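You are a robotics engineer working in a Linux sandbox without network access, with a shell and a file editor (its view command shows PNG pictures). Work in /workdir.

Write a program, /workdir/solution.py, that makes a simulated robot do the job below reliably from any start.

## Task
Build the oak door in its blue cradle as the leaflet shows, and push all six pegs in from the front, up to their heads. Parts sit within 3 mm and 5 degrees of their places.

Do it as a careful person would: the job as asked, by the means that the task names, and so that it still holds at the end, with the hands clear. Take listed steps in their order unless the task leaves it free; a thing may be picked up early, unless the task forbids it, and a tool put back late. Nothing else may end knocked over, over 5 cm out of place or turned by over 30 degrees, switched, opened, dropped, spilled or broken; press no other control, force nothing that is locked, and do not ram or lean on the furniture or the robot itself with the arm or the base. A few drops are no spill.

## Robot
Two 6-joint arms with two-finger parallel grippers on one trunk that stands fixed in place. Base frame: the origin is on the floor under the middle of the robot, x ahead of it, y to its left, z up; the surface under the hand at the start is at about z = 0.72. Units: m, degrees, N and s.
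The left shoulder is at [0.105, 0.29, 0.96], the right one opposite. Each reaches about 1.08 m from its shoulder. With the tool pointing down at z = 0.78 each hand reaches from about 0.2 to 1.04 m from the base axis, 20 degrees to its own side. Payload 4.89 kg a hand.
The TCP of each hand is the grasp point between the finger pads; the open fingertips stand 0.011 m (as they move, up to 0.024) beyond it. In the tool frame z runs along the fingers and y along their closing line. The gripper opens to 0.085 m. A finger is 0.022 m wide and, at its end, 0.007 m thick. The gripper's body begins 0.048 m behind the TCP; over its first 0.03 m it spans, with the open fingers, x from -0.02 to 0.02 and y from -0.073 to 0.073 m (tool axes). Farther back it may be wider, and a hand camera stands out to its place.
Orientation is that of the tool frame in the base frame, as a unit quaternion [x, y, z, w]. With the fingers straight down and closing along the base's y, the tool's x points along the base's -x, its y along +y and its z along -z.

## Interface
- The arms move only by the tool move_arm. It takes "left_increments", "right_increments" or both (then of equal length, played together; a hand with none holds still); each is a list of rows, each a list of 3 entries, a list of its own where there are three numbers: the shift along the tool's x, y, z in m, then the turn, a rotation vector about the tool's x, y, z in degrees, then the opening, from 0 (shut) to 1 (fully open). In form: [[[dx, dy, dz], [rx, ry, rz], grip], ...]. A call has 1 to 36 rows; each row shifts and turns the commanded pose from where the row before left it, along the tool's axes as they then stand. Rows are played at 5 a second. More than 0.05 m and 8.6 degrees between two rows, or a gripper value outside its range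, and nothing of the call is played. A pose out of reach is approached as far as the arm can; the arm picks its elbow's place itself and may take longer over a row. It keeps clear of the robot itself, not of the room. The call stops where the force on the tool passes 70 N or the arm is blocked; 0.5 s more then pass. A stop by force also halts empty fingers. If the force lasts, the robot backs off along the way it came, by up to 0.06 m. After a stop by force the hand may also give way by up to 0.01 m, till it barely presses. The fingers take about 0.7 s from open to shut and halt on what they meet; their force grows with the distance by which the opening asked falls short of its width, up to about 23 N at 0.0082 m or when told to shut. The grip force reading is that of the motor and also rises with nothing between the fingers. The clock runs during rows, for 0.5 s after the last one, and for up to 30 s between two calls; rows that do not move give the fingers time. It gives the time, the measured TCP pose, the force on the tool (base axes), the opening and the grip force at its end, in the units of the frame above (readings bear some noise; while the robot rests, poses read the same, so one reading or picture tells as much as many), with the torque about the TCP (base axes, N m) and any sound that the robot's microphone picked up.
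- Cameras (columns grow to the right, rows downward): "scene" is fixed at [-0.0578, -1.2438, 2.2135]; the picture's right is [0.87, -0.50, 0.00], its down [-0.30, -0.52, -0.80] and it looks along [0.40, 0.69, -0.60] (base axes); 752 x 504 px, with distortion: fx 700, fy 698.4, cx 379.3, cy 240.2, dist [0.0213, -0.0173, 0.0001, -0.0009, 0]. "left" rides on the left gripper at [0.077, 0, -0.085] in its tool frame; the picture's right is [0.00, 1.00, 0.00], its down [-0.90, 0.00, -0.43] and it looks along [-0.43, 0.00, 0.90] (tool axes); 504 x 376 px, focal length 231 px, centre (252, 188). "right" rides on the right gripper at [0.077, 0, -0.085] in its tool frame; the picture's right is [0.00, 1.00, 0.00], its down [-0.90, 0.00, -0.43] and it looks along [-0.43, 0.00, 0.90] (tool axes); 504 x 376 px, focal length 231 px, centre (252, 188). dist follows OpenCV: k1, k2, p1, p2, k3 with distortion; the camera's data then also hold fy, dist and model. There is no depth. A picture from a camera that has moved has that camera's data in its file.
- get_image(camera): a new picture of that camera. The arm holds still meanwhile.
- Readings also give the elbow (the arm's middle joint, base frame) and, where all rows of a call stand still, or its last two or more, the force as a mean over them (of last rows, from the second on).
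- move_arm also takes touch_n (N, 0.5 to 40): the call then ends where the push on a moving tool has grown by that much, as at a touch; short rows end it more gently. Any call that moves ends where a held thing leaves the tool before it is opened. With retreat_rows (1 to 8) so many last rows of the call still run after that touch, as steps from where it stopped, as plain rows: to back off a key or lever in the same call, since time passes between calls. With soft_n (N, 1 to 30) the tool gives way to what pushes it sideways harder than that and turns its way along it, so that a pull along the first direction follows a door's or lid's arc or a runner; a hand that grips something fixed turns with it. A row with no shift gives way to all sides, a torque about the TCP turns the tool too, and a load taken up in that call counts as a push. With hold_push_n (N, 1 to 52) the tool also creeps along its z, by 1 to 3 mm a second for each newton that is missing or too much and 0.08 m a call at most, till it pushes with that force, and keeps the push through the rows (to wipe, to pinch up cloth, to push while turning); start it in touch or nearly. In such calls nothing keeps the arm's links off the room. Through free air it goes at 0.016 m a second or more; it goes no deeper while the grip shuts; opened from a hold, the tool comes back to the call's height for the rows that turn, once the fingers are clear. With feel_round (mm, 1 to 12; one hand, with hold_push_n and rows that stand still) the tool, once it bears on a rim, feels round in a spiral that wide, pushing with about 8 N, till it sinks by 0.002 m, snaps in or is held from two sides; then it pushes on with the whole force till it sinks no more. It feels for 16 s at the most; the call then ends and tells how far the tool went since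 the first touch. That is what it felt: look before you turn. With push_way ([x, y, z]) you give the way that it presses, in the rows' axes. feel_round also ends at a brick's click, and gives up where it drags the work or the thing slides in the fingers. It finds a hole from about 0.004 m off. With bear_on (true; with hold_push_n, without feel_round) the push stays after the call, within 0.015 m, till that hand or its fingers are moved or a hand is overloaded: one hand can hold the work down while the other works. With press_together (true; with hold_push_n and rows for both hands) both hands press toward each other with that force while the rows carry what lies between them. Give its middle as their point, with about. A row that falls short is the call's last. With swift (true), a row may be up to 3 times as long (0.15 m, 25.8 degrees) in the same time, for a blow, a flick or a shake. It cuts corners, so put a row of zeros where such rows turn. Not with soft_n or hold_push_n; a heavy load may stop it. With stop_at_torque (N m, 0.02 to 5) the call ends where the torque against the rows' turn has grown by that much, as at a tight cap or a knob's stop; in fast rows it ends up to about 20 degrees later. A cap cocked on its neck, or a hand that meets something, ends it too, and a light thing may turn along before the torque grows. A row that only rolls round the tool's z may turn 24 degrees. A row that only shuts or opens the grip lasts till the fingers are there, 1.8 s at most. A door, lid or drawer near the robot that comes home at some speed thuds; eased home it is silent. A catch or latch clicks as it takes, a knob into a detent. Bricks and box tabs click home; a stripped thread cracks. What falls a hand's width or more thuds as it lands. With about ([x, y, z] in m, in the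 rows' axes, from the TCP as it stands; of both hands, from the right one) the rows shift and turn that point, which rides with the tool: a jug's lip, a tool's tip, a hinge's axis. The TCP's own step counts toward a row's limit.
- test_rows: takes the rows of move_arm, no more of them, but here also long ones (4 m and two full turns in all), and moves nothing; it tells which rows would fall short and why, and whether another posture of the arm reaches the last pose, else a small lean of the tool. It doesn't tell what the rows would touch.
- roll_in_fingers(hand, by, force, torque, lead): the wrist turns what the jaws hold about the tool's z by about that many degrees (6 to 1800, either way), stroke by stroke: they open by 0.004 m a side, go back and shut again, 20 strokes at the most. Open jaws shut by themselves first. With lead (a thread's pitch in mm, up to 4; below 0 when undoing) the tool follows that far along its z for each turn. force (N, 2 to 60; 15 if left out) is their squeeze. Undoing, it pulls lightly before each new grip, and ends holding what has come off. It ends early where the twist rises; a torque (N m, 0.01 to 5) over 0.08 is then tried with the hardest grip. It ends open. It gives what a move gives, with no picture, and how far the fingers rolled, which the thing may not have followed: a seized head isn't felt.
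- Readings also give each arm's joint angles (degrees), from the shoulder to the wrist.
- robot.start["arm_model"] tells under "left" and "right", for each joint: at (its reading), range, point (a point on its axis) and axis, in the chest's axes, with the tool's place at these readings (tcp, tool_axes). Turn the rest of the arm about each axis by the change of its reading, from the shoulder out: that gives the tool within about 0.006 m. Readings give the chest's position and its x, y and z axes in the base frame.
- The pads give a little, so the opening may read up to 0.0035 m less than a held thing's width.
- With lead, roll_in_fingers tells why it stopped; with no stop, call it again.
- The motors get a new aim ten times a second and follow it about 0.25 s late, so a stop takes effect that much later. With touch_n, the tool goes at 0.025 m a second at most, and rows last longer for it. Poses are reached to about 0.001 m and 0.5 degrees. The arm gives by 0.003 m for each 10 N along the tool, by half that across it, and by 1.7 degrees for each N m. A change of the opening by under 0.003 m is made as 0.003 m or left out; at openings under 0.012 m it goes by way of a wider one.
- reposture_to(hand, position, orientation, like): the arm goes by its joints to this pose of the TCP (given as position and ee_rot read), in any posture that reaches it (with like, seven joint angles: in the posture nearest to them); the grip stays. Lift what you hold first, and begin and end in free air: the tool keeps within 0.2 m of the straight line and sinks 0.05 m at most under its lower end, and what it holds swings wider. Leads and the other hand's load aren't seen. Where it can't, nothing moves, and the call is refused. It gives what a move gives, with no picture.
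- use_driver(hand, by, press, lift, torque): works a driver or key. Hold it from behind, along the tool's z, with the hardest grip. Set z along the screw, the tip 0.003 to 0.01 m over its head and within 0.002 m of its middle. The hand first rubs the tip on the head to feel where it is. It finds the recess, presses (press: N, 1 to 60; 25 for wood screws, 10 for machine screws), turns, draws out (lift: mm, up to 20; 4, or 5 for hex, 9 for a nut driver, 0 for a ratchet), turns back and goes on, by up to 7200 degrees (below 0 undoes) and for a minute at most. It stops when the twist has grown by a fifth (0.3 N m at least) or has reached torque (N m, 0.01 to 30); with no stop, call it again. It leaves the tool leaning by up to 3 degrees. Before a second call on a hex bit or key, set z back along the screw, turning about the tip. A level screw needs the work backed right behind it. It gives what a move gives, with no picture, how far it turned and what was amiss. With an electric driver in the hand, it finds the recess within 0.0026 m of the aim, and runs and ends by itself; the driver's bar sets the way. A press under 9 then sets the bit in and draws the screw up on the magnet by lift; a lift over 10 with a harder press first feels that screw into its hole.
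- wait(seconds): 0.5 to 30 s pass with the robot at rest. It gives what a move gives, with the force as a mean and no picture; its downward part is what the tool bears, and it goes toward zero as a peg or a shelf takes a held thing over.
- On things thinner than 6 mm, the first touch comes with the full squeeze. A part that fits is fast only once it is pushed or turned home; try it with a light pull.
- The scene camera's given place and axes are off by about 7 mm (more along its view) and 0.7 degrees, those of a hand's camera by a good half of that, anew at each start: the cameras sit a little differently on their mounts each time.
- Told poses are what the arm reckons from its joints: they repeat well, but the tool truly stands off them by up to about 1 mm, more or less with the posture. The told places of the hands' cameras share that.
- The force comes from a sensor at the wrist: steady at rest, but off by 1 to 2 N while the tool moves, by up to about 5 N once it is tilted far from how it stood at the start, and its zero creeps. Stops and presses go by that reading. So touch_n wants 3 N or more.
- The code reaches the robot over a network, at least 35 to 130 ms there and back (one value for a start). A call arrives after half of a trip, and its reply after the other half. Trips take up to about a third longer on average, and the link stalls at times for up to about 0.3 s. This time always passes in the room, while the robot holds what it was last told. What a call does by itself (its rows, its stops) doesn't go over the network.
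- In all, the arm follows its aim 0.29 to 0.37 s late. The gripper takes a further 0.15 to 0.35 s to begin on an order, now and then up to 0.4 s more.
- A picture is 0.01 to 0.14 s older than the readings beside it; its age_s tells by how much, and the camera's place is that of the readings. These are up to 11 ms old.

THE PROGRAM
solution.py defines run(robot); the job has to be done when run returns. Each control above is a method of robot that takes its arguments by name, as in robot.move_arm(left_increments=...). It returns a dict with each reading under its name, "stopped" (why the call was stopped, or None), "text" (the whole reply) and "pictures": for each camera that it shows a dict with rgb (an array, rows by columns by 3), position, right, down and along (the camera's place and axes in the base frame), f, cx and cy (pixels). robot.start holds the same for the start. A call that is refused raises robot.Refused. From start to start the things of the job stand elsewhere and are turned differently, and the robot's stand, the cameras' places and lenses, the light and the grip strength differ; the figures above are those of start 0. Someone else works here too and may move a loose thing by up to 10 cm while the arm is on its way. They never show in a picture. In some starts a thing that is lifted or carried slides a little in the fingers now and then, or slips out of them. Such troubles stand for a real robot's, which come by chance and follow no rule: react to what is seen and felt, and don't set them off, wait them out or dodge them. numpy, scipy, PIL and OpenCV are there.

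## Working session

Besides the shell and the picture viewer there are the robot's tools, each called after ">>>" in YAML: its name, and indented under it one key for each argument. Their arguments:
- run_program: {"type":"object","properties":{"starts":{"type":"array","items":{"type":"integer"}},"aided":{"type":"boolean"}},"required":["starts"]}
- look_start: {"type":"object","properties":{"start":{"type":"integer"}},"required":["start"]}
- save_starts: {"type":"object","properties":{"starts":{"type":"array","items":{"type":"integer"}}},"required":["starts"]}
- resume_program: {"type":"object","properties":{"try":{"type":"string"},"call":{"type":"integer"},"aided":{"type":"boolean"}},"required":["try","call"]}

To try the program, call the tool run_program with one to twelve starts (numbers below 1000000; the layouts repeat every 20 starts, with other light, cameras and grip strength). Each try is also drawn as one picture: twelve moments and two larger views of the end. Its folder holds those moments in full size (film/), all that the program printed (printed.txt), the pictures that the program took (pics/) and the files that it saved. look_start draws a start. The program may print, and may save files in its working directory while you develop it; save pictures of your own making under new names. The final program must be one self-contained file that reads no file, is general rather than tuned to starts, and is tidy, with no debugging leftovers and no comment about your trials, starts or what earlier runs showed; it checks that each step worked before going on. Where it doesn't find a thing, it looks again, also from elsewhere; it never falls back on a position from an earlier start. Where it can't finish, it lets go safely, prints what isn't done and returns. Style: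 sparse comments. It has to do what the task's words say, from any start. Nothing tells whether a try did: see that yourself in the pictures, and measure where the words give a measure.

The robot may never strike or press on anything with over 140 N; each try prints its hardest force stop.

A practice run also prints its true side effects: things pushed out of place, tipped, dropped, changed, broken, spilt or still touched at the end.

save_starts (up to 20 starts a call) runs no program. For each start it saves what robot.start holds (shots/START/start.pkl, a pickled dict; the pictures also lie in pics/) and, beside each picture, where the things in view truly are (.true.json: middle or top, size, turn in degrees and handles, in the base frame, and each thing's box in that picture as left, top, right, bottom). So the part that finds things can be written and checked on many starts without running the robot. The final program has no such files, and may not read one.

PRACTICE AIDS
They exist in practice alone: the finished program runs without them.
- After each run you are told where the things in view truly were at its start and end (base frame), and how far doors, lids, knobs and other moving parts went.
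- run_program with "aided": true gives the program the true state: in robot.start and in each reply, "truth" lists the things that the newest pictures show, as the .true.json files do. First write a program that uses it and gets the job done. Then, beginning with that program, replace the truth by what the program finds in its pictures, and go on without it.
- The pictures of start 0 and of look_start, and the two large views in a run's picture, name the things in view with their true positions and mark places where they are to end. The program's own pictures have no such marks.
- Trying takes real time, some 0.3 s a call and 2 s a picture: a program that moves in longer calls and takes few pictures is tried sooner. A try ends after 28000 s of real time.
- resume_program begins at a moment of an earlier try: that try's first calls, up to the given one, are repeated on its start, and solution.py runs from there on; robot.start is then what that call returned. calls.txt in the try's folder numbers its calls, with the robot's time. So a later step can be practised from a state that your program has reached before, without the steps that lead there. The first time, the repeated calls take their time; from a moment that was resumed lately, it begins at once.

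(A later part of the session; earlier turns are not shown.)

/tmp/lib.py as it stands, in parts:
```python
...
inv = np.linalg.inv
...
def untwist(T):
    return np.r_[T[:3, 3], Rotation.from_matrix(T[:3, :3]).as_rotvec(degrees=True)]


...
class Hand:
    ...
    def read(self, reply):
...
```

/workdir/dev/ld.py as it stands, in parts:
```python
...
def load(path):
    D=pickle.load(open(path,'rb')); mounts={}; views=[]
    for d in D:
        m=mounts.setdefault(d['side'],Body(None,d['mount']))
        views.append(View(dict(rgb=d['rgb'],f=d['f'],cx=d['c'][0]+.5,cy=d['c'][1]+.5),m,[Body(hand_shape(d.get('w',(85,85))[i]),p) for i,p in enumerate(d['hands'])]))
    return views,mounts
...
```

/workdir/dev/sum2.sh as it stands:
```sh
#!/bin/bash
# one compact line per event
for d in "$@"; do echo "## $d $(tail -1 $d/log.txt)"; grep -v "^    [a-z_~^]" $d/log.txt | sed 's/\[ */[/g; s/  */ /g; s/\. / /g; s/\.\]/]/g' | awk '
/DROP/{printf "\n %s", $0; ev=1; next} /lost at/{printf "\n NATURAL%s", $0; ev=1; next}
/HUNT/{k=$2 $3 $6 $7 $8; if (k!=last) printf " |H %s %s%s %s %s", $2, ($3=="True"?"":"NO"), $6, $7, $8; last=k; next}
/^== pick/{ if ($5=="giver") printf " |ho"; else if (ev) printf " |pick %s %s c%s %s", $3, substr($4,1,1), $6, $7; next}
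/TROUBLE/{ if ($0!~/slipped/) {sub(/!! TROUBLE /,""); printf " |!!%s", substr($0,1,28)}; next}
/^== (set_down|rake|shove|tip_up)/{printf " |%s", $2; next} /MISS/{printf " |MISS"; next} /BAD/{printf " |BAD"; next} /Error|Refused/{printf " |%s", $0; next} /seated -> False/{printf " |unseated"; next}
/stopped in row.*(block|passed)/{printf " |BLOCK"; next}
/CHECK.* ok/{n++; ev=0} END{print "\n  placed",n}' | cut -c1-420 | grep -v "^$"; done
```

>>> run_program:
  starts: [184,185,186,187,188,189,190,191,193,195]
  aided: true

```text
start 184: the program ran to its end; ended at 2592 s after 1040 calls; force stops 0; side effects: door rail was dropped, not set down; door panel was dropped, not set down; door stile was dropped, not set down; picture: runs/039_start184/film.png
truly, at the start (base frame, m): grooved door stile middle [0.767, -0.119, 0.742], turned -91.0 degrees; grooved door stile middle [0.677, -0.142, 0.742], turned -85.0 degrees; end door rail middle [0.71, 0.14, 0.823], turned -90.0 degrees; centre door rail middle [0.91, 0.14, 0.823], turned -90.0 degrees; end door rail middle [0.81, 0.14, 0.823], turned -90.0 degrees; raised door panel middle [0.84, -0.47, 0.798], turned -90.0 degrees; raised door panel middle [0.92, -0.47, 0.798], turned -90.0 degrees; square headed peg middle [0.741, -0.385, 0.753], turned -90.0 degrees; square headed peg middle [0.741, -0.423, 0.753], turned -90.0 degrees; square headed peg middle [0.741, -0.461, 0.753], turned -90.0 degrees; square headed peg middle [0.741, -0.499, 0.753], turned -90.0 degrees; square headed peg middle [0.741, -0.537, 0.753], turned -90.0 degrees; square headed peg middle [0.741, -0.575, 0.753], turned -90.0 degrees
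truly, at the end (base frame, m): grooved door stile middle [0.89, -0.149, 0.792], turned -90.0 degrees; grooved door stile middle [0.89, -0.15, 0.967], turned 90.0 degrees; end door rail middle [0.89, -0.307, 0.88], turned 90.0 degrees; centre door rail middle [0.89, -0.15, 0.88], turned -90.0 degrees; end door rail middle [0.89, 0.008, 0.88], turned -90.0 degrees; raised door panel middle [0.89, -0.229, 0.879], turned 90.0 degrees; raised door panel middle [0.89, -0.072, 0.879], turned -90.0 degrees; square headed peg middle [0.882, 0.008, 0.798], turned -90.0 degrees; square headed peg middle [0.882, -0.15, 0.798], turned -90.0 degrees; square headed peg middle [0.882, -0.307, 0.798], turned -90.0 degrees; square headed peg middle [0.882, -0.307, 0.962], turned 111.0 degrees; square headed peg middle [0.881, 0.007, 0.962], turned -88.0 degrees; square headed peg middle [0.882, -0.15, 0.962], turned -91.0 degrees
The door is built and all six pegs are in.

start 185: the program ran to its end; ended at 1137 s after 470 calls; force stops 0; side effects: none; picture: runs/039_start185/film.png
truly, at the start (base frame, m): grooved door stile middle [0.617, 0.467, 0.742], turned -91.0 degrees; grooved door stile middle [0.525, 0.415, 0.742], turned -75.0 degrees; end door rail middle [0.56, 0.69, 0.823], turned -90.0 degrees; centre door rail middle [0.76, 0.69, 0.823], turned -90.0 degrees; end door rail middle [0.66, 0.69, 0.823], turned -90.0 degrees; raised door panel middle [0.69, 0.08, 0.798], turned -90.0 degrees; raised door panel middle [0.77, 0.08, 0.798], turned -90.0 degrees; square headed peg middle [0.591, 0.165, 0.753], turned -90.0 degrees; square headed peg middle [0.591, 0.127, 0.753], turned -90.0 degrees; square headed peg middle [0.591, 0.089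, 0.753], turned -90.0 degrees; square headed peg middle [0.591, 0.051, 0.753], turned -90.0 degrees; square headed peg middle [0.591, 0.013, 0.753], turned -90.0 degrees; square headed peg middle [0.591, -0.025, 0.753], turned -90.0 degrees
truly, at the end (base frame, m): grooved door stile middle [0.74, 0.401, 0.792], turned -90.0 degrees; grooved door stile middle [0.74, 0.4, 0.967], turned -90.0 degrees; end door rail middle [0.74, 0.558, 0.88], turned -90.0 degrees; centre door rail middle [0.74, 0.401, 0.88], turned -90.0 degrees; end door rail middle [0.74, 0.243, 0.88], turned 90.0 degrees; raised door panel middle [0.74, 0.322, 0.879], turned -90.0 degrees; raised door panel middle [0.74, 0.48, 0.879], turned -90.0 degrees; square headed peg middle [0.732, 0.558, 0.798], turned -90.0 degrees; square headed peg middle [0.732, 0.401, 0.798], turned -91.0 degrees; square headed peg middle [0.732, 0.243, 0.798], turned -90.0 degrees; square headed peg middle [0.732, 0.558, 0.962], turned -89.0 degrees; square headed peg middle [0.732, 0.4, 0.962], turned -89.0 degrees; square headed peg middle [0.732, 0.243, 0.962], turned -89.0 degrees
The door is built and all six pegs are in.

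start 186: the program ran to its end; ended at 11348 s after 4100 calls; force stops 1, the hardest at 70 N; side effects: none; picture: runs/039_start186/film.png
truly, at the start (base frame, m): grooved door stile middle [0.774, 0.196, 0.742], turned -93.0 degrees; grooved door stile middle [0.605, 0.212, 0.742], turned -95.0 degrees; end door rail middle [0.66, 0.49, 0.823], turned -90.0 degrees; centre door rail middle [0.86, 0.49, 0.823], turned -90.0 degrees; end door rail middle [0.76, 0.49, 0.823], turned -90.0 degrees; raised door panel middle [0.79, -0.12, 0.798], turned -90.0 degrees; raised door panel middle [0.87, -0.12, 0.798], turned -90.0 degrees; square headed peg middle [0.691, -0.035, 0.753], turned -90.0 degrees; square headed peg middle [0.691, -0.073, 0.753], turned -90.0 degrees; square headed peg middle [0.691, -0.111, 0.753], turned -90.0 degrees; square headed peg middle [0.691, -0.149, 0.753], turned -90.0 degrees; square headed peg middle [0.691, -0.187, 0.753], turned -90.0 degrees; square headed peg middle [0.691, -0.225, 0.753], turned -90.0 degrees
truly, at the end (base frame, m): grooved door stile middle [0.84, 0.2, 0.792], turned -90.0 degrees; grooved door stile middle [0.84, 0.2, 0.967], turned -90.0 degrees; end door rail middle [0.84, 0.358, 0.88], turned -90.0 degrees; centre door rail middle [0.84, 0.2, 0.88], turned -90.0 degrees; end door rail middle [0.84, 0.042, 0.88], turned 90.0 degrees; raised door panel middle [0.84, 0.12, 0.879], turned 90.0 degrees; raised door panel middle [0.84, 0.279, 0.879], turned -90.0 degrees; square headed peg middle [0.832, 0.357, 0.798], turned -122.0 degrees; square headed peg middle [0.832, 0.2, 0.798], turned -90.0 degrees; square headed peg middle [0.832, 0.2, 0.962], turned -90.0 degrees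; square headed peg middle [0.691, -0.149, 0.753], turned 88.0 degrees; square headed peg middle [0.832, 0.043, 0.798], turned -90.0 degrees; square headed peg middle [0.832, 0.357, 0.962], turned 91.0 degrees
Stopped: no hand can take a part for the upper right peg
Not done: upper right peg

start 187: the program ran to its end; ended at 1303 s after 599 calls; force stops 0; side effects: none; picture: runs/039_start187/film.png
truly, at the start (base frame, m): grooved door stile middle [0.78, 0.378, 0.742], turned -96.0 degrees; grooved door stile middle [0.705, 0.324, 0.742], turned -93.0 degrees; end door rail middle [0.71, 0.64, 0.823], turned -90.0 degrees; centre door rail middle [0.91, 0.64, 0.823], turned -90.0 degrees; end door rail middle [0.81, 0.64, 0.823], turned -90.0 degrees; raised door panel middle [0.84, 0.03, 0.798], turned -90.0 degrees; raised door panel middle [0.92, 0.03, 0.798], turned -90.0 degrees; square headed peg middle [0.741, 0.115, 0.753], turned -90.0 degrees; square headed peg middle [0.741, 0.077, 0.753], turned -90.0 degrees; square headed peg middle [0.741, 0.039, 0.753], turned -90.0 degrees; square headed peg middle [0.741, 0.001, 0.753], turned -90.0 degrees; square headed peg middle [0.741, -0.037, 0.753], turned -90.0 degrees; square headed peg middle [0.741, -0.075, 0.753], turned -90.0 degrees
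truly, at the end (base frame, m): grooved door stile middle [0.89, 0.351, 0.792], turned -90.0 degrees; grooved door stile middle [0.6, 0.026, 0.742], turned 90.0 degrees; end door rail middle [0.89, 0.193, 0.88], turned 90.0 degrees; centre door rail middle [0.89, 0.35, 0.88], turned -90.0 degrees; end door rail middle [0.89, 0.509, 0.88], turned -90.0 degrees; raised door panel middle [0.787, 0.424, 0.731], turned 89.0 degrees; raised door panel middle [0.89, 0.431, 0.879], turned 90.0 degrees; square headed peg middle [0.741, 0.115, 0.753], turned -90.0 degrees; square headed peg middle [0.741, 0.077, 0.753], turned -90.0 degrees; square headed peg middle [0.741, 0.039, 0.753], turned -90.0 degrees; square headed peg middle [0.741, 0.001, 0.753], turned -90.0 degrees; square headed peg middle [0.741, -0.037, 0.753], turned -90.0 degrees; square headed peg middle [0.741, -0.075, 0.753], turned -90.0 degrees
Stopped: the left hand has no free way
Not done: right panel, upper stile, lower left peg, lower centre peg, lower right peg, upper left peg, upper centre peg, upper right peg

start 188: the program ran to its end; ended at 1434 s after 558 calls; force stops 0; side effects: none; picture: runs/039_start188/film.png
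truly, at the start (base frame, m): grooved door stile middle [0.769, 0.382, 0.742], turned -87.0 degrees; grooved door stile middle [0.655, 0.363, 0.742], turned -84.0 degrees; end door rail middle [0.71, 0.64, 0.823], turned -90.0 degrees; centre door rail middle [0.91, 0.64, 0.823], turned -90.0 degrees; end door rail middle [0.81, 0.64, 0.823], turned -90.0 degrees; raised door panel middle [0.84, 0.03, 0.798], turned -90.0 degrees; raised door panel middle [0.92, 0.03, 0.798], turned -90.0 degrees; square headed peg middle [0.741, 0.115, 0.753], turned -90.0 degrees; square headed peg middle [0.741, 0.077, 0.753], turned -90.0 degrees; square headed peg middle [0.741, 0.039, 0.753], turned -90.0 degrees; square headed peg middle [0.741, 0.001, 0.753], turned -90.0 degrees; square headed peg middle [0.741, -0.037, 0.753], turned -90.0 degrees; square headed peg middle [0.741, -0.075, 0.753], turned -90.0 degrees
truly, at the end (base frame, m): grooved door stile middle [0.89, 0.35, 0.792], turned -90.0 degrees; grooved door stile middle [0.89, 0.35, 0.967], turned 90.0 degrees; end door rail middle [0.89, 0.508, 0.88], turned -90.0 degrees; centre door rail middle [0.89, 0.35, 0.88], turned -90.0 degrees; end door rail middle [0.89, 0.193, 0.88], turned 90.0 degrees; raised door panel middle [0.89, 0.43, 0.879], turned -90.0 degrees; raised door panel middle [0.89, 0.273, 0.879], turned -90.0 degrees; square headed peg middle [0.882, 0.507, 0.798], turned -90.0 degrees; square headed peg middle [0.882, 0.35, 0.798], turned -91.0 degrees; square headed peg middle [0.882, 0.192, 0.798], turned -89.0 degrees; square headed peg middle [0.882, 0.507, 0.962], turned -90.0 degrees; square headed peg middle [0.882, 0.35, 0.962], turned -90.0 degrees; square headed peg middle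 [0.882, 0.192, 0.962], turned -90.0 degrees
The door is built and all six pegs are in.

start 189: the program ran to its end; ended at 1201 s after 520 calls; force stops 0; side effects: none; picture: runs/039_start189/film.png
truly, at the start (base frame, m): grooved door stile middle [0.789, 0.35, 0.742], turned -98.0 degrees; grooved door stile middle [0.661, 0.373, 0.742], turned -93.0 degrees; end door rail middle [0.71, 0.64, 0.823], turned -90.0 degrees; centre door rail middle [0.91, 0.64, 0.823], turned -90.0 degrees; end door rail middle [0.81, 0.64, 0.823], turned -90.0 degrees; raised door panel middle [0.84, 0.03, 0.798], turned -90.0 degrees; raised door panel middle [0.92, 0.03, 0.798], turned -90.0 degrees; square headed peg middle [0.741, 0.115, 0.753], turned -90.0 degrees; square headed peg middle [0.741, 0.077, 0.753], turned -90.0 degrees; square headed peg middle [0.741, 0.039, 0.753], turned -90.0 degrees; square headed peg middle [0.741, 0.001, 0.753], turned -90.0 degrees; square headed peg middle [0.741, -0.037, 0.753], turned -90.0 degrees; square headed peg middle [0.741, -0.075, 0.753], turned -90.0 degrees
truly, at the end (base frame, m): grooved door stile middle [0.89, 0.351, 0.792], turned -90.0 degrees; grooved door stile middle [0.89, 0.351, 0.967], turned -90.0 degrees; end door rail middle [0.89, 0.509, 0.88], turned -90.0 degrees; centre door rail middle [0.89, 0.351, 0.88], turned -90.0 degrees; end door rail middle [0.89, 0.193, 0.88], turned 90.0 degrees; raised door panel middle [0.89, 0.273, 0.879], turned 90.0 degrees; raised door panel middle [0.89, 0.431, 0.879], turned 90.0 degrees; square headed peg middle [0.882, 0.508, 0.798], turned -90.0 degrees; square headed peg middle [0.882, 0.351, 0.798], turned -90.0 degrees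; square headed peg middle [0.882, 0.193, 0.798], turned -90.0 degrees; square headed peg middle [0.882, 0.508, 0.962], turned -89.0 degrees; square headed peg middle [0.882, 0.351, 0.962], turned -90.0 degrees; square headed peg middle [0.882, 0.193, 0.962], turned -90.0 degrees
The door is built and all six pegs are in.

start 190: the program ran to its end; ended at 1461 s after 591 calls; force stops 0; side effects: none; picture: runs/039_start190/film.png
truly, at the start (base frame, m): grooved door stile middle [0.738, 0.177, 0.742], turned -78.0 degrees; grooved door stile middle [0.62, 0.151, 0.742], turned -92.0 degrees; end door rail middle [0.66, 0.49, 0.823], turned -90.0 degrees; centre door rail middle [0.86, 0.49, 0.823], turned -90.0 degrees; end door rail middle [0.76, 0.49, 0.823], turned -90.0 degrees; raised door panel middle [0.79, -0.12, 0.798], turned -90.0 degrees; raised door panel middle [0.87, -0.12, 0.798], turned -90.0 degrees; square headed peg middle [0.691, -0.035, 0.753], turned -90.0 degrees; square headed peg middle [0.691, -0.073, 0.753], turned -90.0 degrees; square headed peg middle [0.691, -0.111, 0.753], turned -90.0 degrees; square headed peg middle [0.691, -0.149, 0.753], turned -90.0 degrees; square headed peg middle [0.691, -0.187, 0.753], turned -90.0 degrees; square headed peg middle [0.691, -0.225, 0.753], turned -90.0 degrees
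truly, at the end (base frame, m): grooved door stile middle [0.84, 0.199, 0.792], turned 90.0 degrees; grooved door stile middle [0.84, 0.2, 0.967], turned -90.0 degrees; end door rail middle [0.84, 0.357, 0.88], turned -90.0 degrees; centre door rail middle [0.84, 0.199, 0.88], turned -90.0 degrees; end door rail middle [0.84, 0.042, 0.88], turned 90.0 degrees; raised door panel middle [0.84, 0.12, 0.879], turned -90.0 degrees; raised door panel middle [0.84, 0.277, 0.879], turned -90.0 degrees; square headed peg middle [0.832, 0.357, 0.798], turned -90.0 degrees; square headed peg middle [0.832, 0.199, 0.798], turned -90.0 degrees; square headed peg middle [0.832, 0.042, 0.798], turned -90.0 degrees; square headed peg middle [0.831, 0.357, 0.962], turned -89.0 degrees; square headed peg middle [0.832, 0.199, 0.962], turned -89.0 degrees; square headed peg middle [0.832, 0.042, 0.962], turned -90.0 degrees
The door is built and all six pegs are in.

start 191: the program ran to its end; ended at 1565 s after 615 calls; force stops 0; side effects: none; picture: runs/039_start191/film.png
truly, at the start (base frame, m): grooved door stile middle [0.748, 0.276, 0.742], turned -100.0 degrees; grooved door stile middle [0.625, 0.219, 0.742], turned -84.0 degrees; end door rail middle [0.66, 0.59, 0.823], turned -90.0 degrees; centre door rail middle [0.86, 0.59, 0.823], turned -90.0 degrees; end door rail middle [0.76, 0.59, 0.823], turned -90.0 degrees; raised door panel middle [0.79, -0.02, 0.798], turned -90.0 degrees; raised door panel middle [0.87, -0.02, 0.798], turned -90.0 degrees; square headed peg middle [0.691, 0.065, 0.753], turned -90.0 degrees; square headed peg middle [0.691, 0.027, 0.753], turned -90.0 degrees; square headed peg middle [0.691, -0.011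, 0.753], turned -90.0 degrees; square headed peg middle [0.691, -0.049, 0.753], turned -90.0 degrees; square headed peg middle [0.691, -0.087, 0.753], turned -90.0 degrees; square headed peg middle [0.691, -0.125, 0.753], turned -90.0 degrees
truly, at the end (base frame, m): grooved door stile middle [0.84, 0.301, 0.792], turned 90.0 degrees; grooved door stile middle [0.84, 0.301, 0.967], turned -90.0 degrees; end door rail middle [0.84, 0.459, 0.88], turned -90.0 degrees; centre door rail middle [0.84, 0.301, 0.88], turned -90.0 degrees; end door rail middle [0.84, 0.143, 0.88], turned 90.0 degrees; raised door panel middle [0.84, 0.224, 0.879], turned -90.0 degrees; raised door panel middle [0.84, 0.381, 0.879], turned 90.0 degrees; square headed peg middle [0.832, 0.458, 0.798], turned 90.0 degrees; square headed peg middle [0.832, 0.301, 0.798], turned -91.0 degrees; square headed peg middle [0.832, 0.143, 0.798], turned -90.0 degrees; square headed peg middle [0.832, 0.459, 0.962], turned -91.0 degrees; square headed peg middle [0.832, 0.301, 0.962], turned -89.0 degrees; square headed peg middle [0.832, 0.143, 0.962], turned -90.0 degrees
The door is built and all six pegs are in.

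start 193: the program ran to its end; ended at 1788 s after 719 calls; force stops 0; side effects: none; picture: runs/039_start193/film.png
truly, at the start (base frame, m): grooved door stile middle [0.802, 0.097, 0.742], turned -88.0 degrees; grooved door stile middle [0.658, 0.15, 0.742], turned -113.0 degrees; end door rail middle [0.71, 0.44, 0.823], turned -90.0 degrees; centre door rail middle [0.91, 0.44, 0.823], turned -90.0 degrees; end door rail middle [0.81, 0.44, 0.823], turned -90.0 degrees; raised door panel middle [0.84, -0.17, 0.798], turned -90.0 degrees; raised door panel middle [0.92, -0.17, 0.798], turned -90.0 degrees; square headed peg middle [0.741, -0.085, 0.753], turned -90.0 degrees; square headed peg middle [0.741, -0.123, 0.753], turned -90.0 degrees; square headed peg middle [0.741, -0.161, 0.753], turned -90.0 degrees; square headed peg middle [0.741, -0.199, 0.753], turned -90.0 degrees; square headed peg middle [0.741, -0.237, 0.753], turned -90.0 degrees; square headed peg middle [0.741, -0.275, 0.753], turned -90.0 degrees
truly, at the end (base frame, m): grooved door stile middle [0.89, 0.15, 0.792], turned -90.0 degrees; grooved door stile middle [0.89, 0.15, 0.967], turned 90.0 degrees; end door rail middle [0.89, -0.008, 0.88], turned 90.0 degrees; centre door rail middle [0.89, 0.15, 0.88], turned -90.0 degrees; end door rail middle [0.89, 0.308, 0.88], turned -90.0 degrees; raised door panel middle [0.89, 0.071, 0.879], turned -90.0 degrees; raised door panel middle [0.89, 0.23, 0.879], turned -90.0 degrees; square headed peg middle [0.882, 0.308, 0.798], turned -91.0 degrees; square headed peg middle [0.882, 0.15, 0.798], turned -90.0 degrees; square headed peg middle [0.882, -0.007, 0.962], turned -90.0 degrees; square headed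 peg middle [0.882, -0.007, 0.798], turned -90.0 degrees; square headed peg middle [0.882, 0.308, 0.962], turned 103.0 degrees; square headed peg middle [0.882, 0.15, 0.962], turned -90.0 degrees
The door is built and all six pegs are in.

start 195: the program ran to its end; ended at 1253 s after 515 calls; force stops 0; side effects: none; picture: runs/039_start195/film.png
truly, at the start (base frame, m): grooved door stile middle [0.692, 0.166, 0.742], turned -87.0 degrees; grooved door stile middle [0.612, 0.164, 0.742], turned -84.0 degrees; end door rail middle [0.66, 0.39, 0.823], turned -90.0 degrees; centre door rail middle [0.86, 0.39, 0.823], turned -90.0 degrees; end door rail middle [0.76, 0.39, 0.823], turned -90.0 degrees; raised door panel middle [0.79, -0.22, 0.798], turned -90.0 degrees; raised door panel middle [0.87, -0.22, 0.798], turned -90.0 degrees; square headed peg middle [0.691, -0.135, 0.753], turned -90.0 degrees; square headed peg middle [0.691, -0.173, 0.753], turned -90.0 degrees; square headed peg middle [0.691, -0.211, 0.753], turned -90.0 degrees; square headed peg middle [0.691, -0.249, 0.753], turned -90.0 degrees; square headed peg middle [0.691, -0.287, 0.753], turned -90.0 degrees; square headed peg middle [0.691, -0.325, 0.753], turned -90.0 degrees
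truly, at the end (base frame, m): grooved door stile middle [0.84, 0.1, 0.792], turned -90.0 degrees; grooved door stile middle [0.84, 0.1, 0.967], turned 90.0 degrees; end door rail middle [0.84, 0.257, 0.88], turned -90.0 degrees; centre door rail middle [0.84, 0.099, 0.88], turned -90.0 degrees; end door rail middle [0.84, -0.058, 0.88], turned 90.0 degrees; raised door panel middle [0.84, 0.178, 0.879], turned -90.0 degrees; raised door panel middle [0.84, 0.02, 0.879], turned -90.0 degrees; square headed peg middle [0.832, 0.257, 0.798], turned -90.0 degrees; square headed peg middle [0.832, 0.1, 0.798], turned -90.0 degrees; square headed peg middle [0.832, -0.058, 0.798], turned -90.0 degrees; square headed peg middle [0.832, 0.257, 0.962], turned -89.0 degrees; square headed peg middle [0.832, 0.099, 0.962], turned -90.0 degrees; square headed peg middle [0.832, -0.058, 0.962], turned -89.0 degrees
The door is built and all six pegs are in.
```

```bash
cd /workdir && cp /tmp/solution_v13.py solution.py; bash dev/sum2.sh runs/039_*
```

```text
## runs/039_start184 done real 2099s
  DROP left rail from [-82 155 214] |H end [-125 35 11] |pick end l c0.0 w45 |ho
  DROP left panel from [-64 79 309] |H panel [-42 80 70] |pick panel r c7.8 w14
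 NATURAL #239 lost at [-98 -329 180] None of 8  |H panel [-73 -318 40] |pick panel l c6.9 w13 |ho |!!the part isn't where it was |set_down |H panel [-99 -9 12] |pick panel r c8.0 w13 |ho |ho |ho |ho |rake |H panel [-111 -10 8] |tip_up |set_down |tip_up |ho |ho
  DROP right panel from [-32 -78 307] |H panel [-123 -133 11] |rake |H panel [-124 -132 7] |tip_up |ho |ho
  DROP upper stile from [-158 -10 197] |H stile [-192 -14 11] |pick stile l c0.9 w45 |ho
 NATURAL #722 lost at [-101 11 291] None of 13  |H stile [-199 44 11] |pick stile l c1.3 w45 |ho
 NATURAL #851 lost at [-216 -310 46] None of 9  |H peg [-179 -310 5] |pick peg r c8.5 w10
  DROP upper left peg from [-113 159 223] |H peg [-83 107 5] |pick peg r c2.5 w10 |set_down
  placed 13
## runs/039_start185 done real 1011s
  DROP centre rail from [0 0 213] |H centre [-0 1 161] |pick centre l c0.0 w45
  DROP left panel from [-32 80 307] |H panel [-127 81 8] |pick panel l c0.0 w14 |tip_up |set_down |tip_up
  placed 13
## runs/039_start186 done real 13543s
 NATURAL #79 lost at [-108 -148 267] None of 15  |H end [-53 -201 23] |H peg NO[-227 -46 33] |pick centre l c0.0 w45
 NATURAL #147 lost at [16 290 199] None of 11 
  DROP right rail from [-0 0 213] |H centre [-0 -0 160] |H peg NO[-227 -46 33] |pick centre l c1.1 w45 |ho
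  DROP left panel from [-86 -325 128] |H panel [-130 -320 53] |H peg NO[-149 -311 34] |H peg NO[-227 -46 33] |H peg NO[-149 -311 34] |pick panel l c6.7 w8 |ho
  DROP right panel from [-80 -79 309] |H panel [-47 -335 33] |H peg NO[-227 -46 33] |pick panel r c5.9 w13 |ho |!!the left hand has no free wa |ho |!!the part isn't where it was |H peg NO[-229 -50 33] |!!the part isn't where it was |H peg NO[-229 -52 33] |!!the part isn't where it was |H peg NO[-230 -52 32] |!!the part isn't where it was |!!the part isn't where it was |H peg NO[-230 -54 32] |!!the part isn't where it
 NATURAL #1012 lost at [-215 -97 82] None of 11  |H peg [-200 -166 6] |pick peg l c16.5 w10
  DROP lower right peg from [-62 -157 78] |H peg [-67 -126 6] |pick peg r c2.6 w10
  DROP upper left peg from [-133 -78 48] |H peg [-134 -69 6] |pick peg l c8.5 w10 |!!the fingers didn't close on  |H peg [-103 -123 6] |pick peg l c9.0 w10
 NATURAL #1261 lost at [-203 157 48] None of 14  |H peg [-186 125 5] |pick peg l c9.4 w10 |set_down
 NATURAL #1344 lost at [-71 0 265] None of 5  |H peg [-101 -9 5] |pick peg l c9.2 w10 |shove |H peg NO[-33 205 9] |H peg [-25 210 6] |shove |H peg NO[-34 205 6] |shove |H peg [-26 211 6] |shove |H peg NO[-32 205 6] |shove |!!no hand can take a part for  |shove |!!no hand can take a part for  |H peg [-26 209 9] |shove |H peg NO[-34 205 6] |H peg [-26 210 6] |shove |H peg [-26 209 9] |shove |H peg [-26 207 6] |shove |H
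  placed 12
## runs/039_start187 done real 1299s
  DROP left rail from [-79 158 215] |H end [-83 39 23] |pick end l c0.0 w45 |ho
  DROP left panel from [-32 78 306] |H stile [-190 -27 22] |H panel [-102 73 12] |pick panel l c6.7 w14 |rake |set_down |rake |!!the left hand has no free wa |H stile [-291 -324 23] |rake |!!the left hand has no free wa |rake |!!the left hand has no free wa |rake |!!the left hand has no free wa |rake |!!the left hand has no free wa |rake |!!the left hand has no free wa |rake |!!the left hand has no free wa |rake |!!t
  placed 5
## runs/039_start188 done real 1362s
  DROP left panel from [-104 -319 128] |H panel [-120 -312 48] |pick panel l c2.9 w14
  DROP right panel from [-83 -78 308] |H panel [-149 -77 27] |pick panel r c6.0 w13 |ho
 NATURAL #263 lost at [-109 -76 347] None of 17  |H stile [-237 14 23] |H panel [-109 -292 40] |pick panel r c1.1 w8 |ho
  DROP upper stile from [-196 13 113] |H stile [-192 14 23] |pick stile l c1.1 w22
  placed 13
## runs/039_start189 done real 1163s
  DROP left panel from [-64 80 309] |H panel [-49 86 65] |pick panel l c6.7 w14 |ho |ho
  DROP lower left peg from [-119 158 70] |H peg [-125 156 6] |pick peg l c8.5 w10
  DROP upper right peg from [-136 -159 116] |H peg [-122 -160 6] |pick peg l c8.5 w10
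  placed 13
## runs/039_start190 done real 1401s
  DROP lower stile from [-108 -5 120] |H stile [-111 -5 23] |pick stile l c0.0 w22
  DROP left panel from [-32 79 307] |H panel [-113 53 12] |pick panel l c6.7 w8 |rake |set_down
  DROP right panel from [-250 -123 189] |H stile [-268 -88 12] |rake |H panel [-125 57 8] |tip_up |ho
  DROP lower left peg from [-181 102 41] |H peg [-171 111 6] |pick peg l c8.5 w10
  placed 13
## runs/039_start191 done real 1518s
  DROP lower stile from [-23 -0 134] |H stile [9 1 93] |pick stile r c2.2 w45 |ho
  DROP left panel from [-93 -322 126] |H panel [-123 -321 51] |H peg NO[-149 -349 32] |pick panel l c2.5 w14 |ho
  DROP right panel from [-57 -79 308] |H panel [-120 -141 7] |tip_up |pick stile l c0.1 w22 |set_down |tip_up |ho
  DROP lower left peg from [-176 -56 75] |H peg [-189 -17 5] |pick peg l c8.5 w10
  placed 13
## runs/039_start193 done real 1934s
  DROP left rail from [-21 158 215] |H end [-122 95 12] |pick end l c0.0 w45 |ho
  DROP left panel from [-103 63 299] |H stile [-233 1 23] |H panel [-144 66 35] |pick panel r c5.7 w13 |ho |!!the left hand has no free wa |ho |!!the left hand has no free wa |set_down |H panel [-101 -17 12] |pick panel r c1.2 w8 |ho |rake |set_down |rake |H panel [-125 -11 8] |tip_up |ho |!!the part isn't where it was |ho |ho
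  DROP lower right peg from [-70 -157 78] |H peg [-66 -157 6] |pick peg r c2.4 w10
  DROP upper left peg from [-115 157 202] |H peg [-115 169 6] |pick peg l c8.5 w10
  placed 13
## runs/039_start195 done real 1231s
  DROP left panel from [-91 -321 128] |H panel [-128 -322 54] |pick panel l c1.9 w14
  DROP right panel from [-15 -321 130] |H panel [-60 -308 37] |pick panel r c6.0 w13 |ho
  DROP upper stile from [-189 121 309] |H stile [-182 110 17] |pick stile l c0.4 w45 |ho
  placed 13
```

View /workdir/runs/039_start186/film.png

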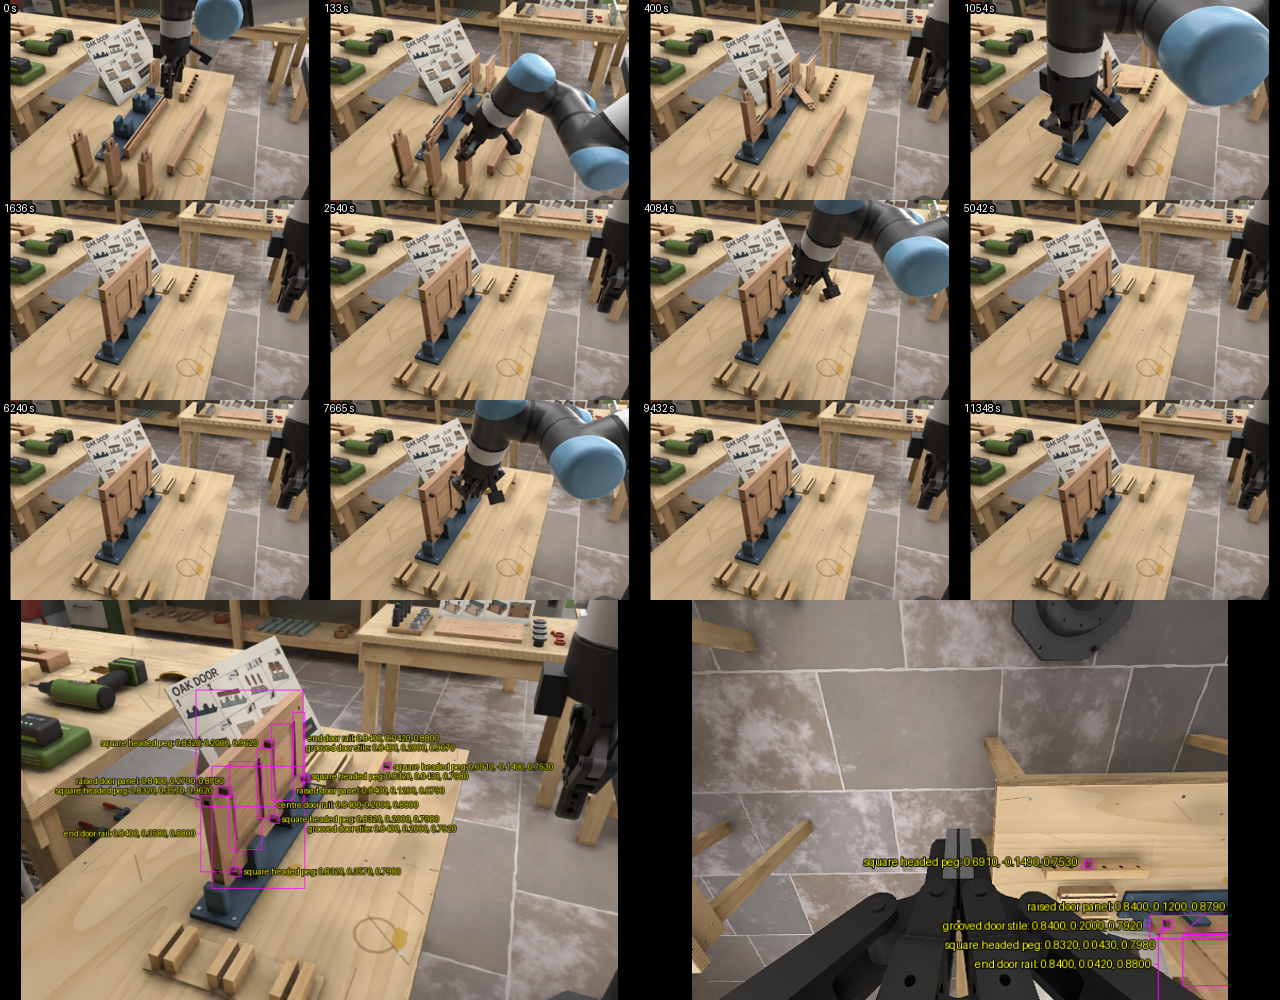

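View /workdir/runs/039_start187/film.png

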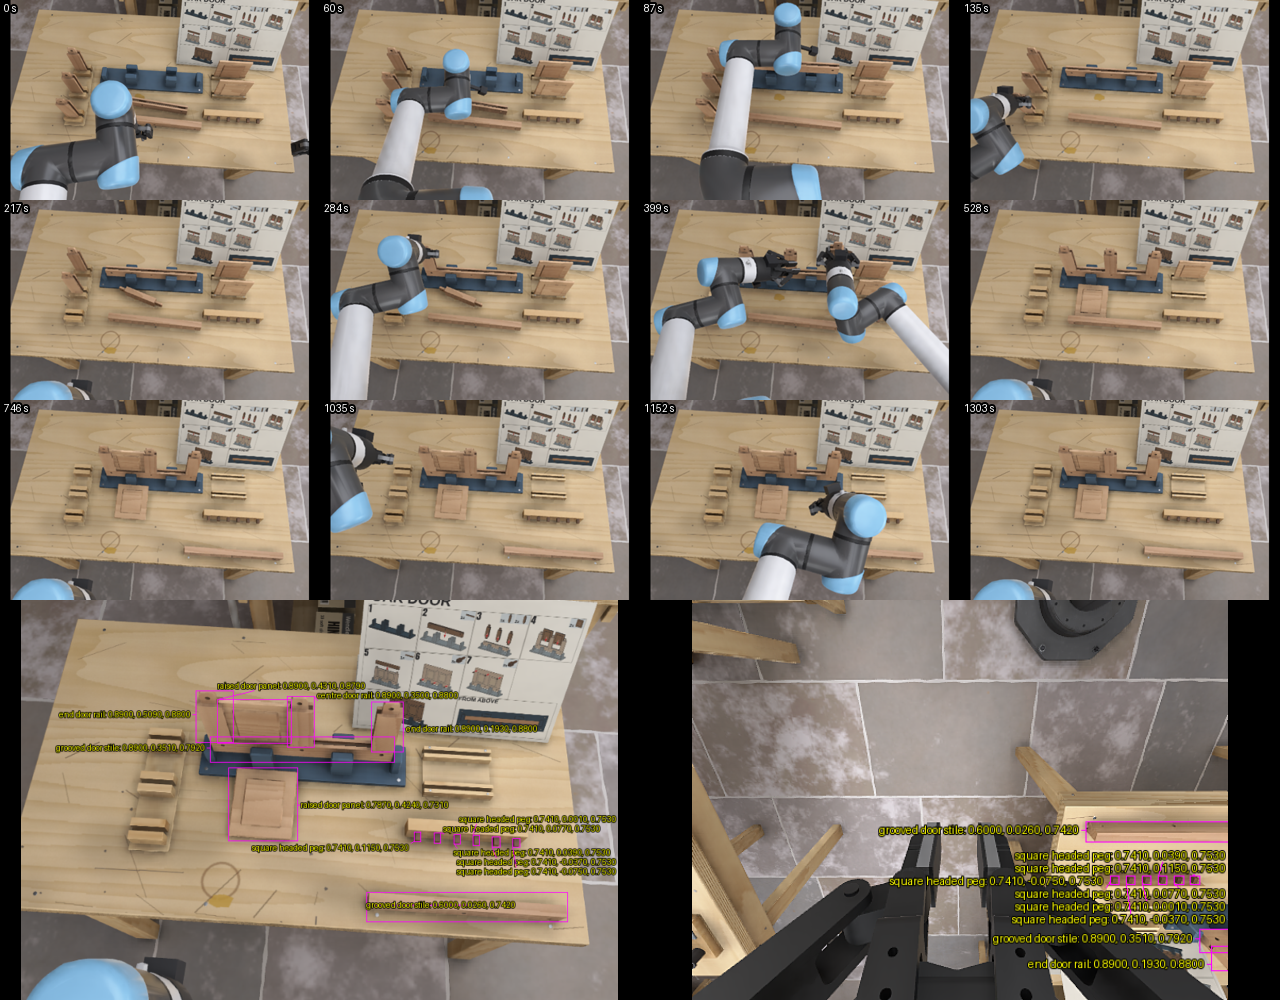

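```bash
cd /workdir && cat dev/ld.py; ls runs/039_start186 | grep -v "^fit\|^state" | head -20 | tr '\n' ' '; python3 - <<'EOF'
exec(open('/workdir/dev/ld.py').read())
st=pickle.load(open(sorted(glob.glob('/workdir/runs/039_start186/state0*.pkl'))[0],'rb')); C=np.array(st['cradle'])
for n,p in st['loose']: print(n,untwist(inv(C)@np.array(p)).round(1))
EOF
echo; grep -n "passed\|70 N\|blocked" runs/039_start186/log.txt | cut -c1-260 | head; echo; grep -n -A12 "== rake" runs/039_start187/log.txt | sed 's/\[ */[/g; s/  */ /g; s/\. / /g; s/\.\]/]/g' | cut -c1-170 | sed -n '14,45p'
```

```text
exec(open('/tmp/lib.py').read())
import pickle,time,sys,glob,json,os
sys.path.insert(0,'/workdir/dev'); from show import tile
np.set_printoptions(suppress=True,linewidth=200,precision=2)
OFF={0:(0,0),1:(-50,-250),15:(-50,-250),2:(-50,-50),11:(-50,-50),3:(0,-100),4:(0,-500),5:(-150,50),13:(0,-200),19:(0,-200),**{k:(-50,-150) for k in (6,10,16,17)}}
def trueC(k):
    o=OFF.get(k%20,(0,0)); return shift(890+o[0],350+o[1],720)
def load(path):
    D=pickle.load(open(path,'rb')); mounts={}; views=[]
    for d in D:
        m=mounts.setdefault(d['side'],Body(None,d['mount']))
        views.append(View(dict(rgb=d['rgb'],f=d['f'],cx=d['c'][0]+.5,cy=d['c'][1]+.5),m,[Body(hand_shape(d.get('w',(85,85))[i]),p) for i,p in enumerate(d['hands'])]))
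    return views,mounts
def draw(view,bodies,sc=2,crop=(0,0,504,300),scene=None):
    im=cv2.resize(view.image.astype(np.uint8)[:,:,::-1],None,fx=sc,fy=sc,interpolation=cv2.INTER_CUBIC)
    for b in bodies:
        P=apply(b.pose,b.shape.points); D=b.shape.steps@b.pose[:3,:3].T
        ok=view.shows(P,scene or bodies) if b is not view.hand else np.ones(len(P),bool)
        a,c=[(view.project(P[ok]+q*.3*D[ok])+.5)*sc-.5 for q in (-1,1)]
        for p,q in zip(a,c): cv2.line(im,tuple((p*16).astype(int)),tuple((q*16).astype(int)),(0,255,0),1,cv2.LINE_AA,4)
    return cv2.rotate(im[int(crop[1]*sc):int(crop[3]*sc),int(crop[0]*sc):int(crop[2]*sc)],cv2.ROTATE_180)
def loadfit(path):
    d=pickle.load(open(path,'rb')); M={}
    V=[View(dict(rgb=v['rgb'],f=v['f'],cx=v['c'][0]+.5,cy=v['c'][1]+.5),M.setdefault(v['side'],Body(None,v['mount'])),[Body(hand_shape(w),p) for w,p in zip(v['w'],v['hands'])]) for v in d['views']]
    return V,[Body(globals()[n] if n else None,p) for n,p in d['bodies']],d
def zoom(view,bodies,scene,centre,half=(55,40),sc=6):
    im=cv2.resize(view.image.astype(np.uint8)[:,:,::-1],None,fx=sc,fy=sc,interpolation=cv2.INTER_CUBIC)
    for i,b in enumerate(bodies):
        P,D=view.outline(b,scene); a,c=[(view.project(P+q*.25*D)+.5)*sc-.5 for q in (-1,1)]
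        for p,q in zip(a,c): cv2.line(im,tuple((p*16).astype(int)),tuple((q*16).astype(int)),(0,255,0) if i==0 else (255,255,0),1,cv2.LINE_AA,4)
    c=view.project(centre)*sc
    return cv2.rotate(cv2.getRectSubPix(im,(int(2*half[0]*sc),int(2*half[1]*sc)),tuple(map(float,c))),cv2.ROTATE_180)
def loadstate(run,call=None,robot=None):
    k=int(run.split('start')[1])%20; f=sorted(glob.glob(f'/workdir/runs/{run}/state*.pkl'))
    st=pickle.load(open(f[-1] if call is None else f'/workdir/runs/{run}/state{call:03d}.pkl','rb'))
    class R: pass
    r=R(); r.start=pickle.load(open(f'/workdir/shots/{k}/start.pkl','rb')); job=Job(r); job.seen=True; job.cradle.pose=np.array(st['cradle'])
    mk=lambda L:[Body(globals()[n],np.array(p)) for n,p in L]
    job.loose,job.racks=mk(st['loose']),mk(st['racks']); job.placed={s:Body(s.shape,np.array(st['placed'][s.name])) for s in STEPS if s.name in st['placed']}
    for h,d in zip(job.hands,st['hands']):
        h.mount.pose=np.array(d['mount']); h.aim=h.pose=np.array(d['aim']); h.opening=d['opening']; h.width=max(h.opening,10); h.brink=d['brink']; h.angles=h.chain.joints(h.pose)
        if d['load'] is not None: h.load=job.loose[d['load']]; h.hold=np.array(d['hold'])
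    return job
calls.txt film film.png log.txt pics printed.txt solution.py tour1.pkl tour10.pkl tour100.pkl tour101.pkl tour102.pkl tour103.pkl tour104.pkl tour105.pkl tour106.pkl tour107.pkl tour108.pkl tour109.pkl tour11.pkl STILE [-65.8  -4.   23.2  -0.   -0.   -2.9]
STILE [-235.2   11.9   23.3   -8.3 -179.8    0.1]
END_RAIL [-79.9 289.8 103.3   0.    0.   -0.6]
END_RAIL [-179.9  289.9  103.4    0.1    0.    -0.2]
CENTRE_RAIL [ 20.  289.9 103.2   0.    0.1  -0.2]
PEG [-149.  -235.    33.5    0.1   -4.     0.3]
PEG [-149.1 -272.8   33.7   -0.    -4.     0.4]
PEG [-149.1 -424.8   33.5    0.    -4.     0.2]
PEG [-149.1 -310.8   33.6    0.    -4.     0.1]
PEG [-227.1  -45.9   33.     0.    -4.    -0. ]
PEG [-149.1 -386.7   33.9   -0.    -4.     0.1]
PANEL [ -49.8 -320.    79.4   -0.2   -0.2   -0.1]
PANEL [  30.  -319.7   78.9   -0.1    0.    -0.1]

2054:   #2565 t6956 l n7 at [-18.3 225.8  33. ] err [ 12.    0.4 -38.3] 0.1° F [-0.3  2.1 -0.6] w0.0  stopped in row 3 (left hand): the force on the tool passed its limit at 70 N (the readings

--
289:== rake real 792s
290- #284 t727 l n18 at [-509.5 90 390 ] err [1 0.2 0.3] 0.3° F [-0.1 -1.2 0.2] w39.6 
291- #285 t728 l n4 at [-509.5 89.4 389.9] err [0.2 -0.6 -0 ] 0.5° F [-0.3 -0.8 0.2] w19.6 
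292- #286 t730 r n3 at [-510.4 -790.4 389.1] err [0.9 -0.2 -0.6] 0.3° F [0 0.1 0.8] w19.6 
293-!! TROUBLE the left hand has no free way
294-== recover real 795s
295-== take_stock real 795s
296- #287 t733 l n13 at [-181.9 217.3 330.4] err [0.8 -1.2 -0.5] 0.3° F [-0.7 -1.2 1 ] w19.6 
297- #289 t736 l n8 at [-162.5 51.8 322.3] err [-0.5 -0.7 -0 ] 0.3° F [-0.3 -0.9 0.4] w19.6 
298- #291 t738 l n7 at [-226.1 -53 329.1] err [-0.7 -0.4 -0.5] 0.3° F [-0.1 -0.7 0.8] w19.6 
299- #293 t742 l n17 at [-281.1 454.6 367.1] err [-1.5 0.5 -0 ] 0.1° F [-0.7 -1.4 0.4] w19.6 
300- #295 t746 l n16 at [-509.7 89.4 389.5] err [0.8 -0.4 -0.2] 0.2° F [-0.1 -0.8 0.4] w19.6 
301- #296 t750 r n16 at [-232.7 -446.7 354.4] err [-0.4 0.7 0.3] 0.1° F [-1.1 0.9 0.6] w19.6 
--
314:== rake real 990s
315- #316 t822 r n18 at [-510.9 -790.3 389.4] err [0.4 -0.1 -0.3] 0.3° F [-0.6 0.1 0.2] w19.6 
316- #317 t823 r n3 at [-510.7 -790.2 389.3] err [0.6 0 -0.4] 0.3° F [-0.7 0.5 0.5] w19.6 
317-!! TROUBLE the left hand has no free way
318-== recover real 993s
319-== take_stock real 993s
320- #318 t827 l n14 at [-209.7 312 308.5] err [0.3 -0.6 -1.6] 0.3° F [-1.2 -1.5 0.5] w19.6 
321- #320 t829 l n7 at [-213.7 162.1 331.6] err [0.4 0.1 0.7] 0.4° F [-0.6 -0.9 0.7] w19.6 
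322- #322 t831 l n8 at [-170.5 -34.2 321.7] err [0.6 0 -0.6] 0.1° F [-0.8 -0.4 0.6] w19.6 
323- #324 t833 l n6 at [-209.1 -129.8 329.6] err [0.1 -0.4 0 ] 0.1° F [-0.4 -0.6 0.7] w19.6 
324- #326 t837 l n13 at [-149.3 218.6 422.8] err [-0 0.2 0.2] 0.2° F [-0.5 -1 0.5] w19.6 
325- #328 t839 l n8 at [-219.2 382 352 ] err [0.3 0.5 0 ] 0.3° F [-0.6 -1.3 0.6] w19.6 
326- #330 t843 l n15 at [-510.5 90.2 389.1] err [-0 0.4 -0.6] 0.5° F [-0.5 -0.7 -0.1] w19.6 
--
333:== rake real 1024s
334- #341 t862 r n14 at [-510.7 -790.2 391.2] err [0.6 0 1.5] 0.3° F [0.4 -0.2 0.8] w19.6 
335- #342 t863 r n3 at [-510.8 -790.3 389.9] err [0.5 -0.1 0.2] 0.3° F [0.1 -0.5 0.6] w19.6 
```

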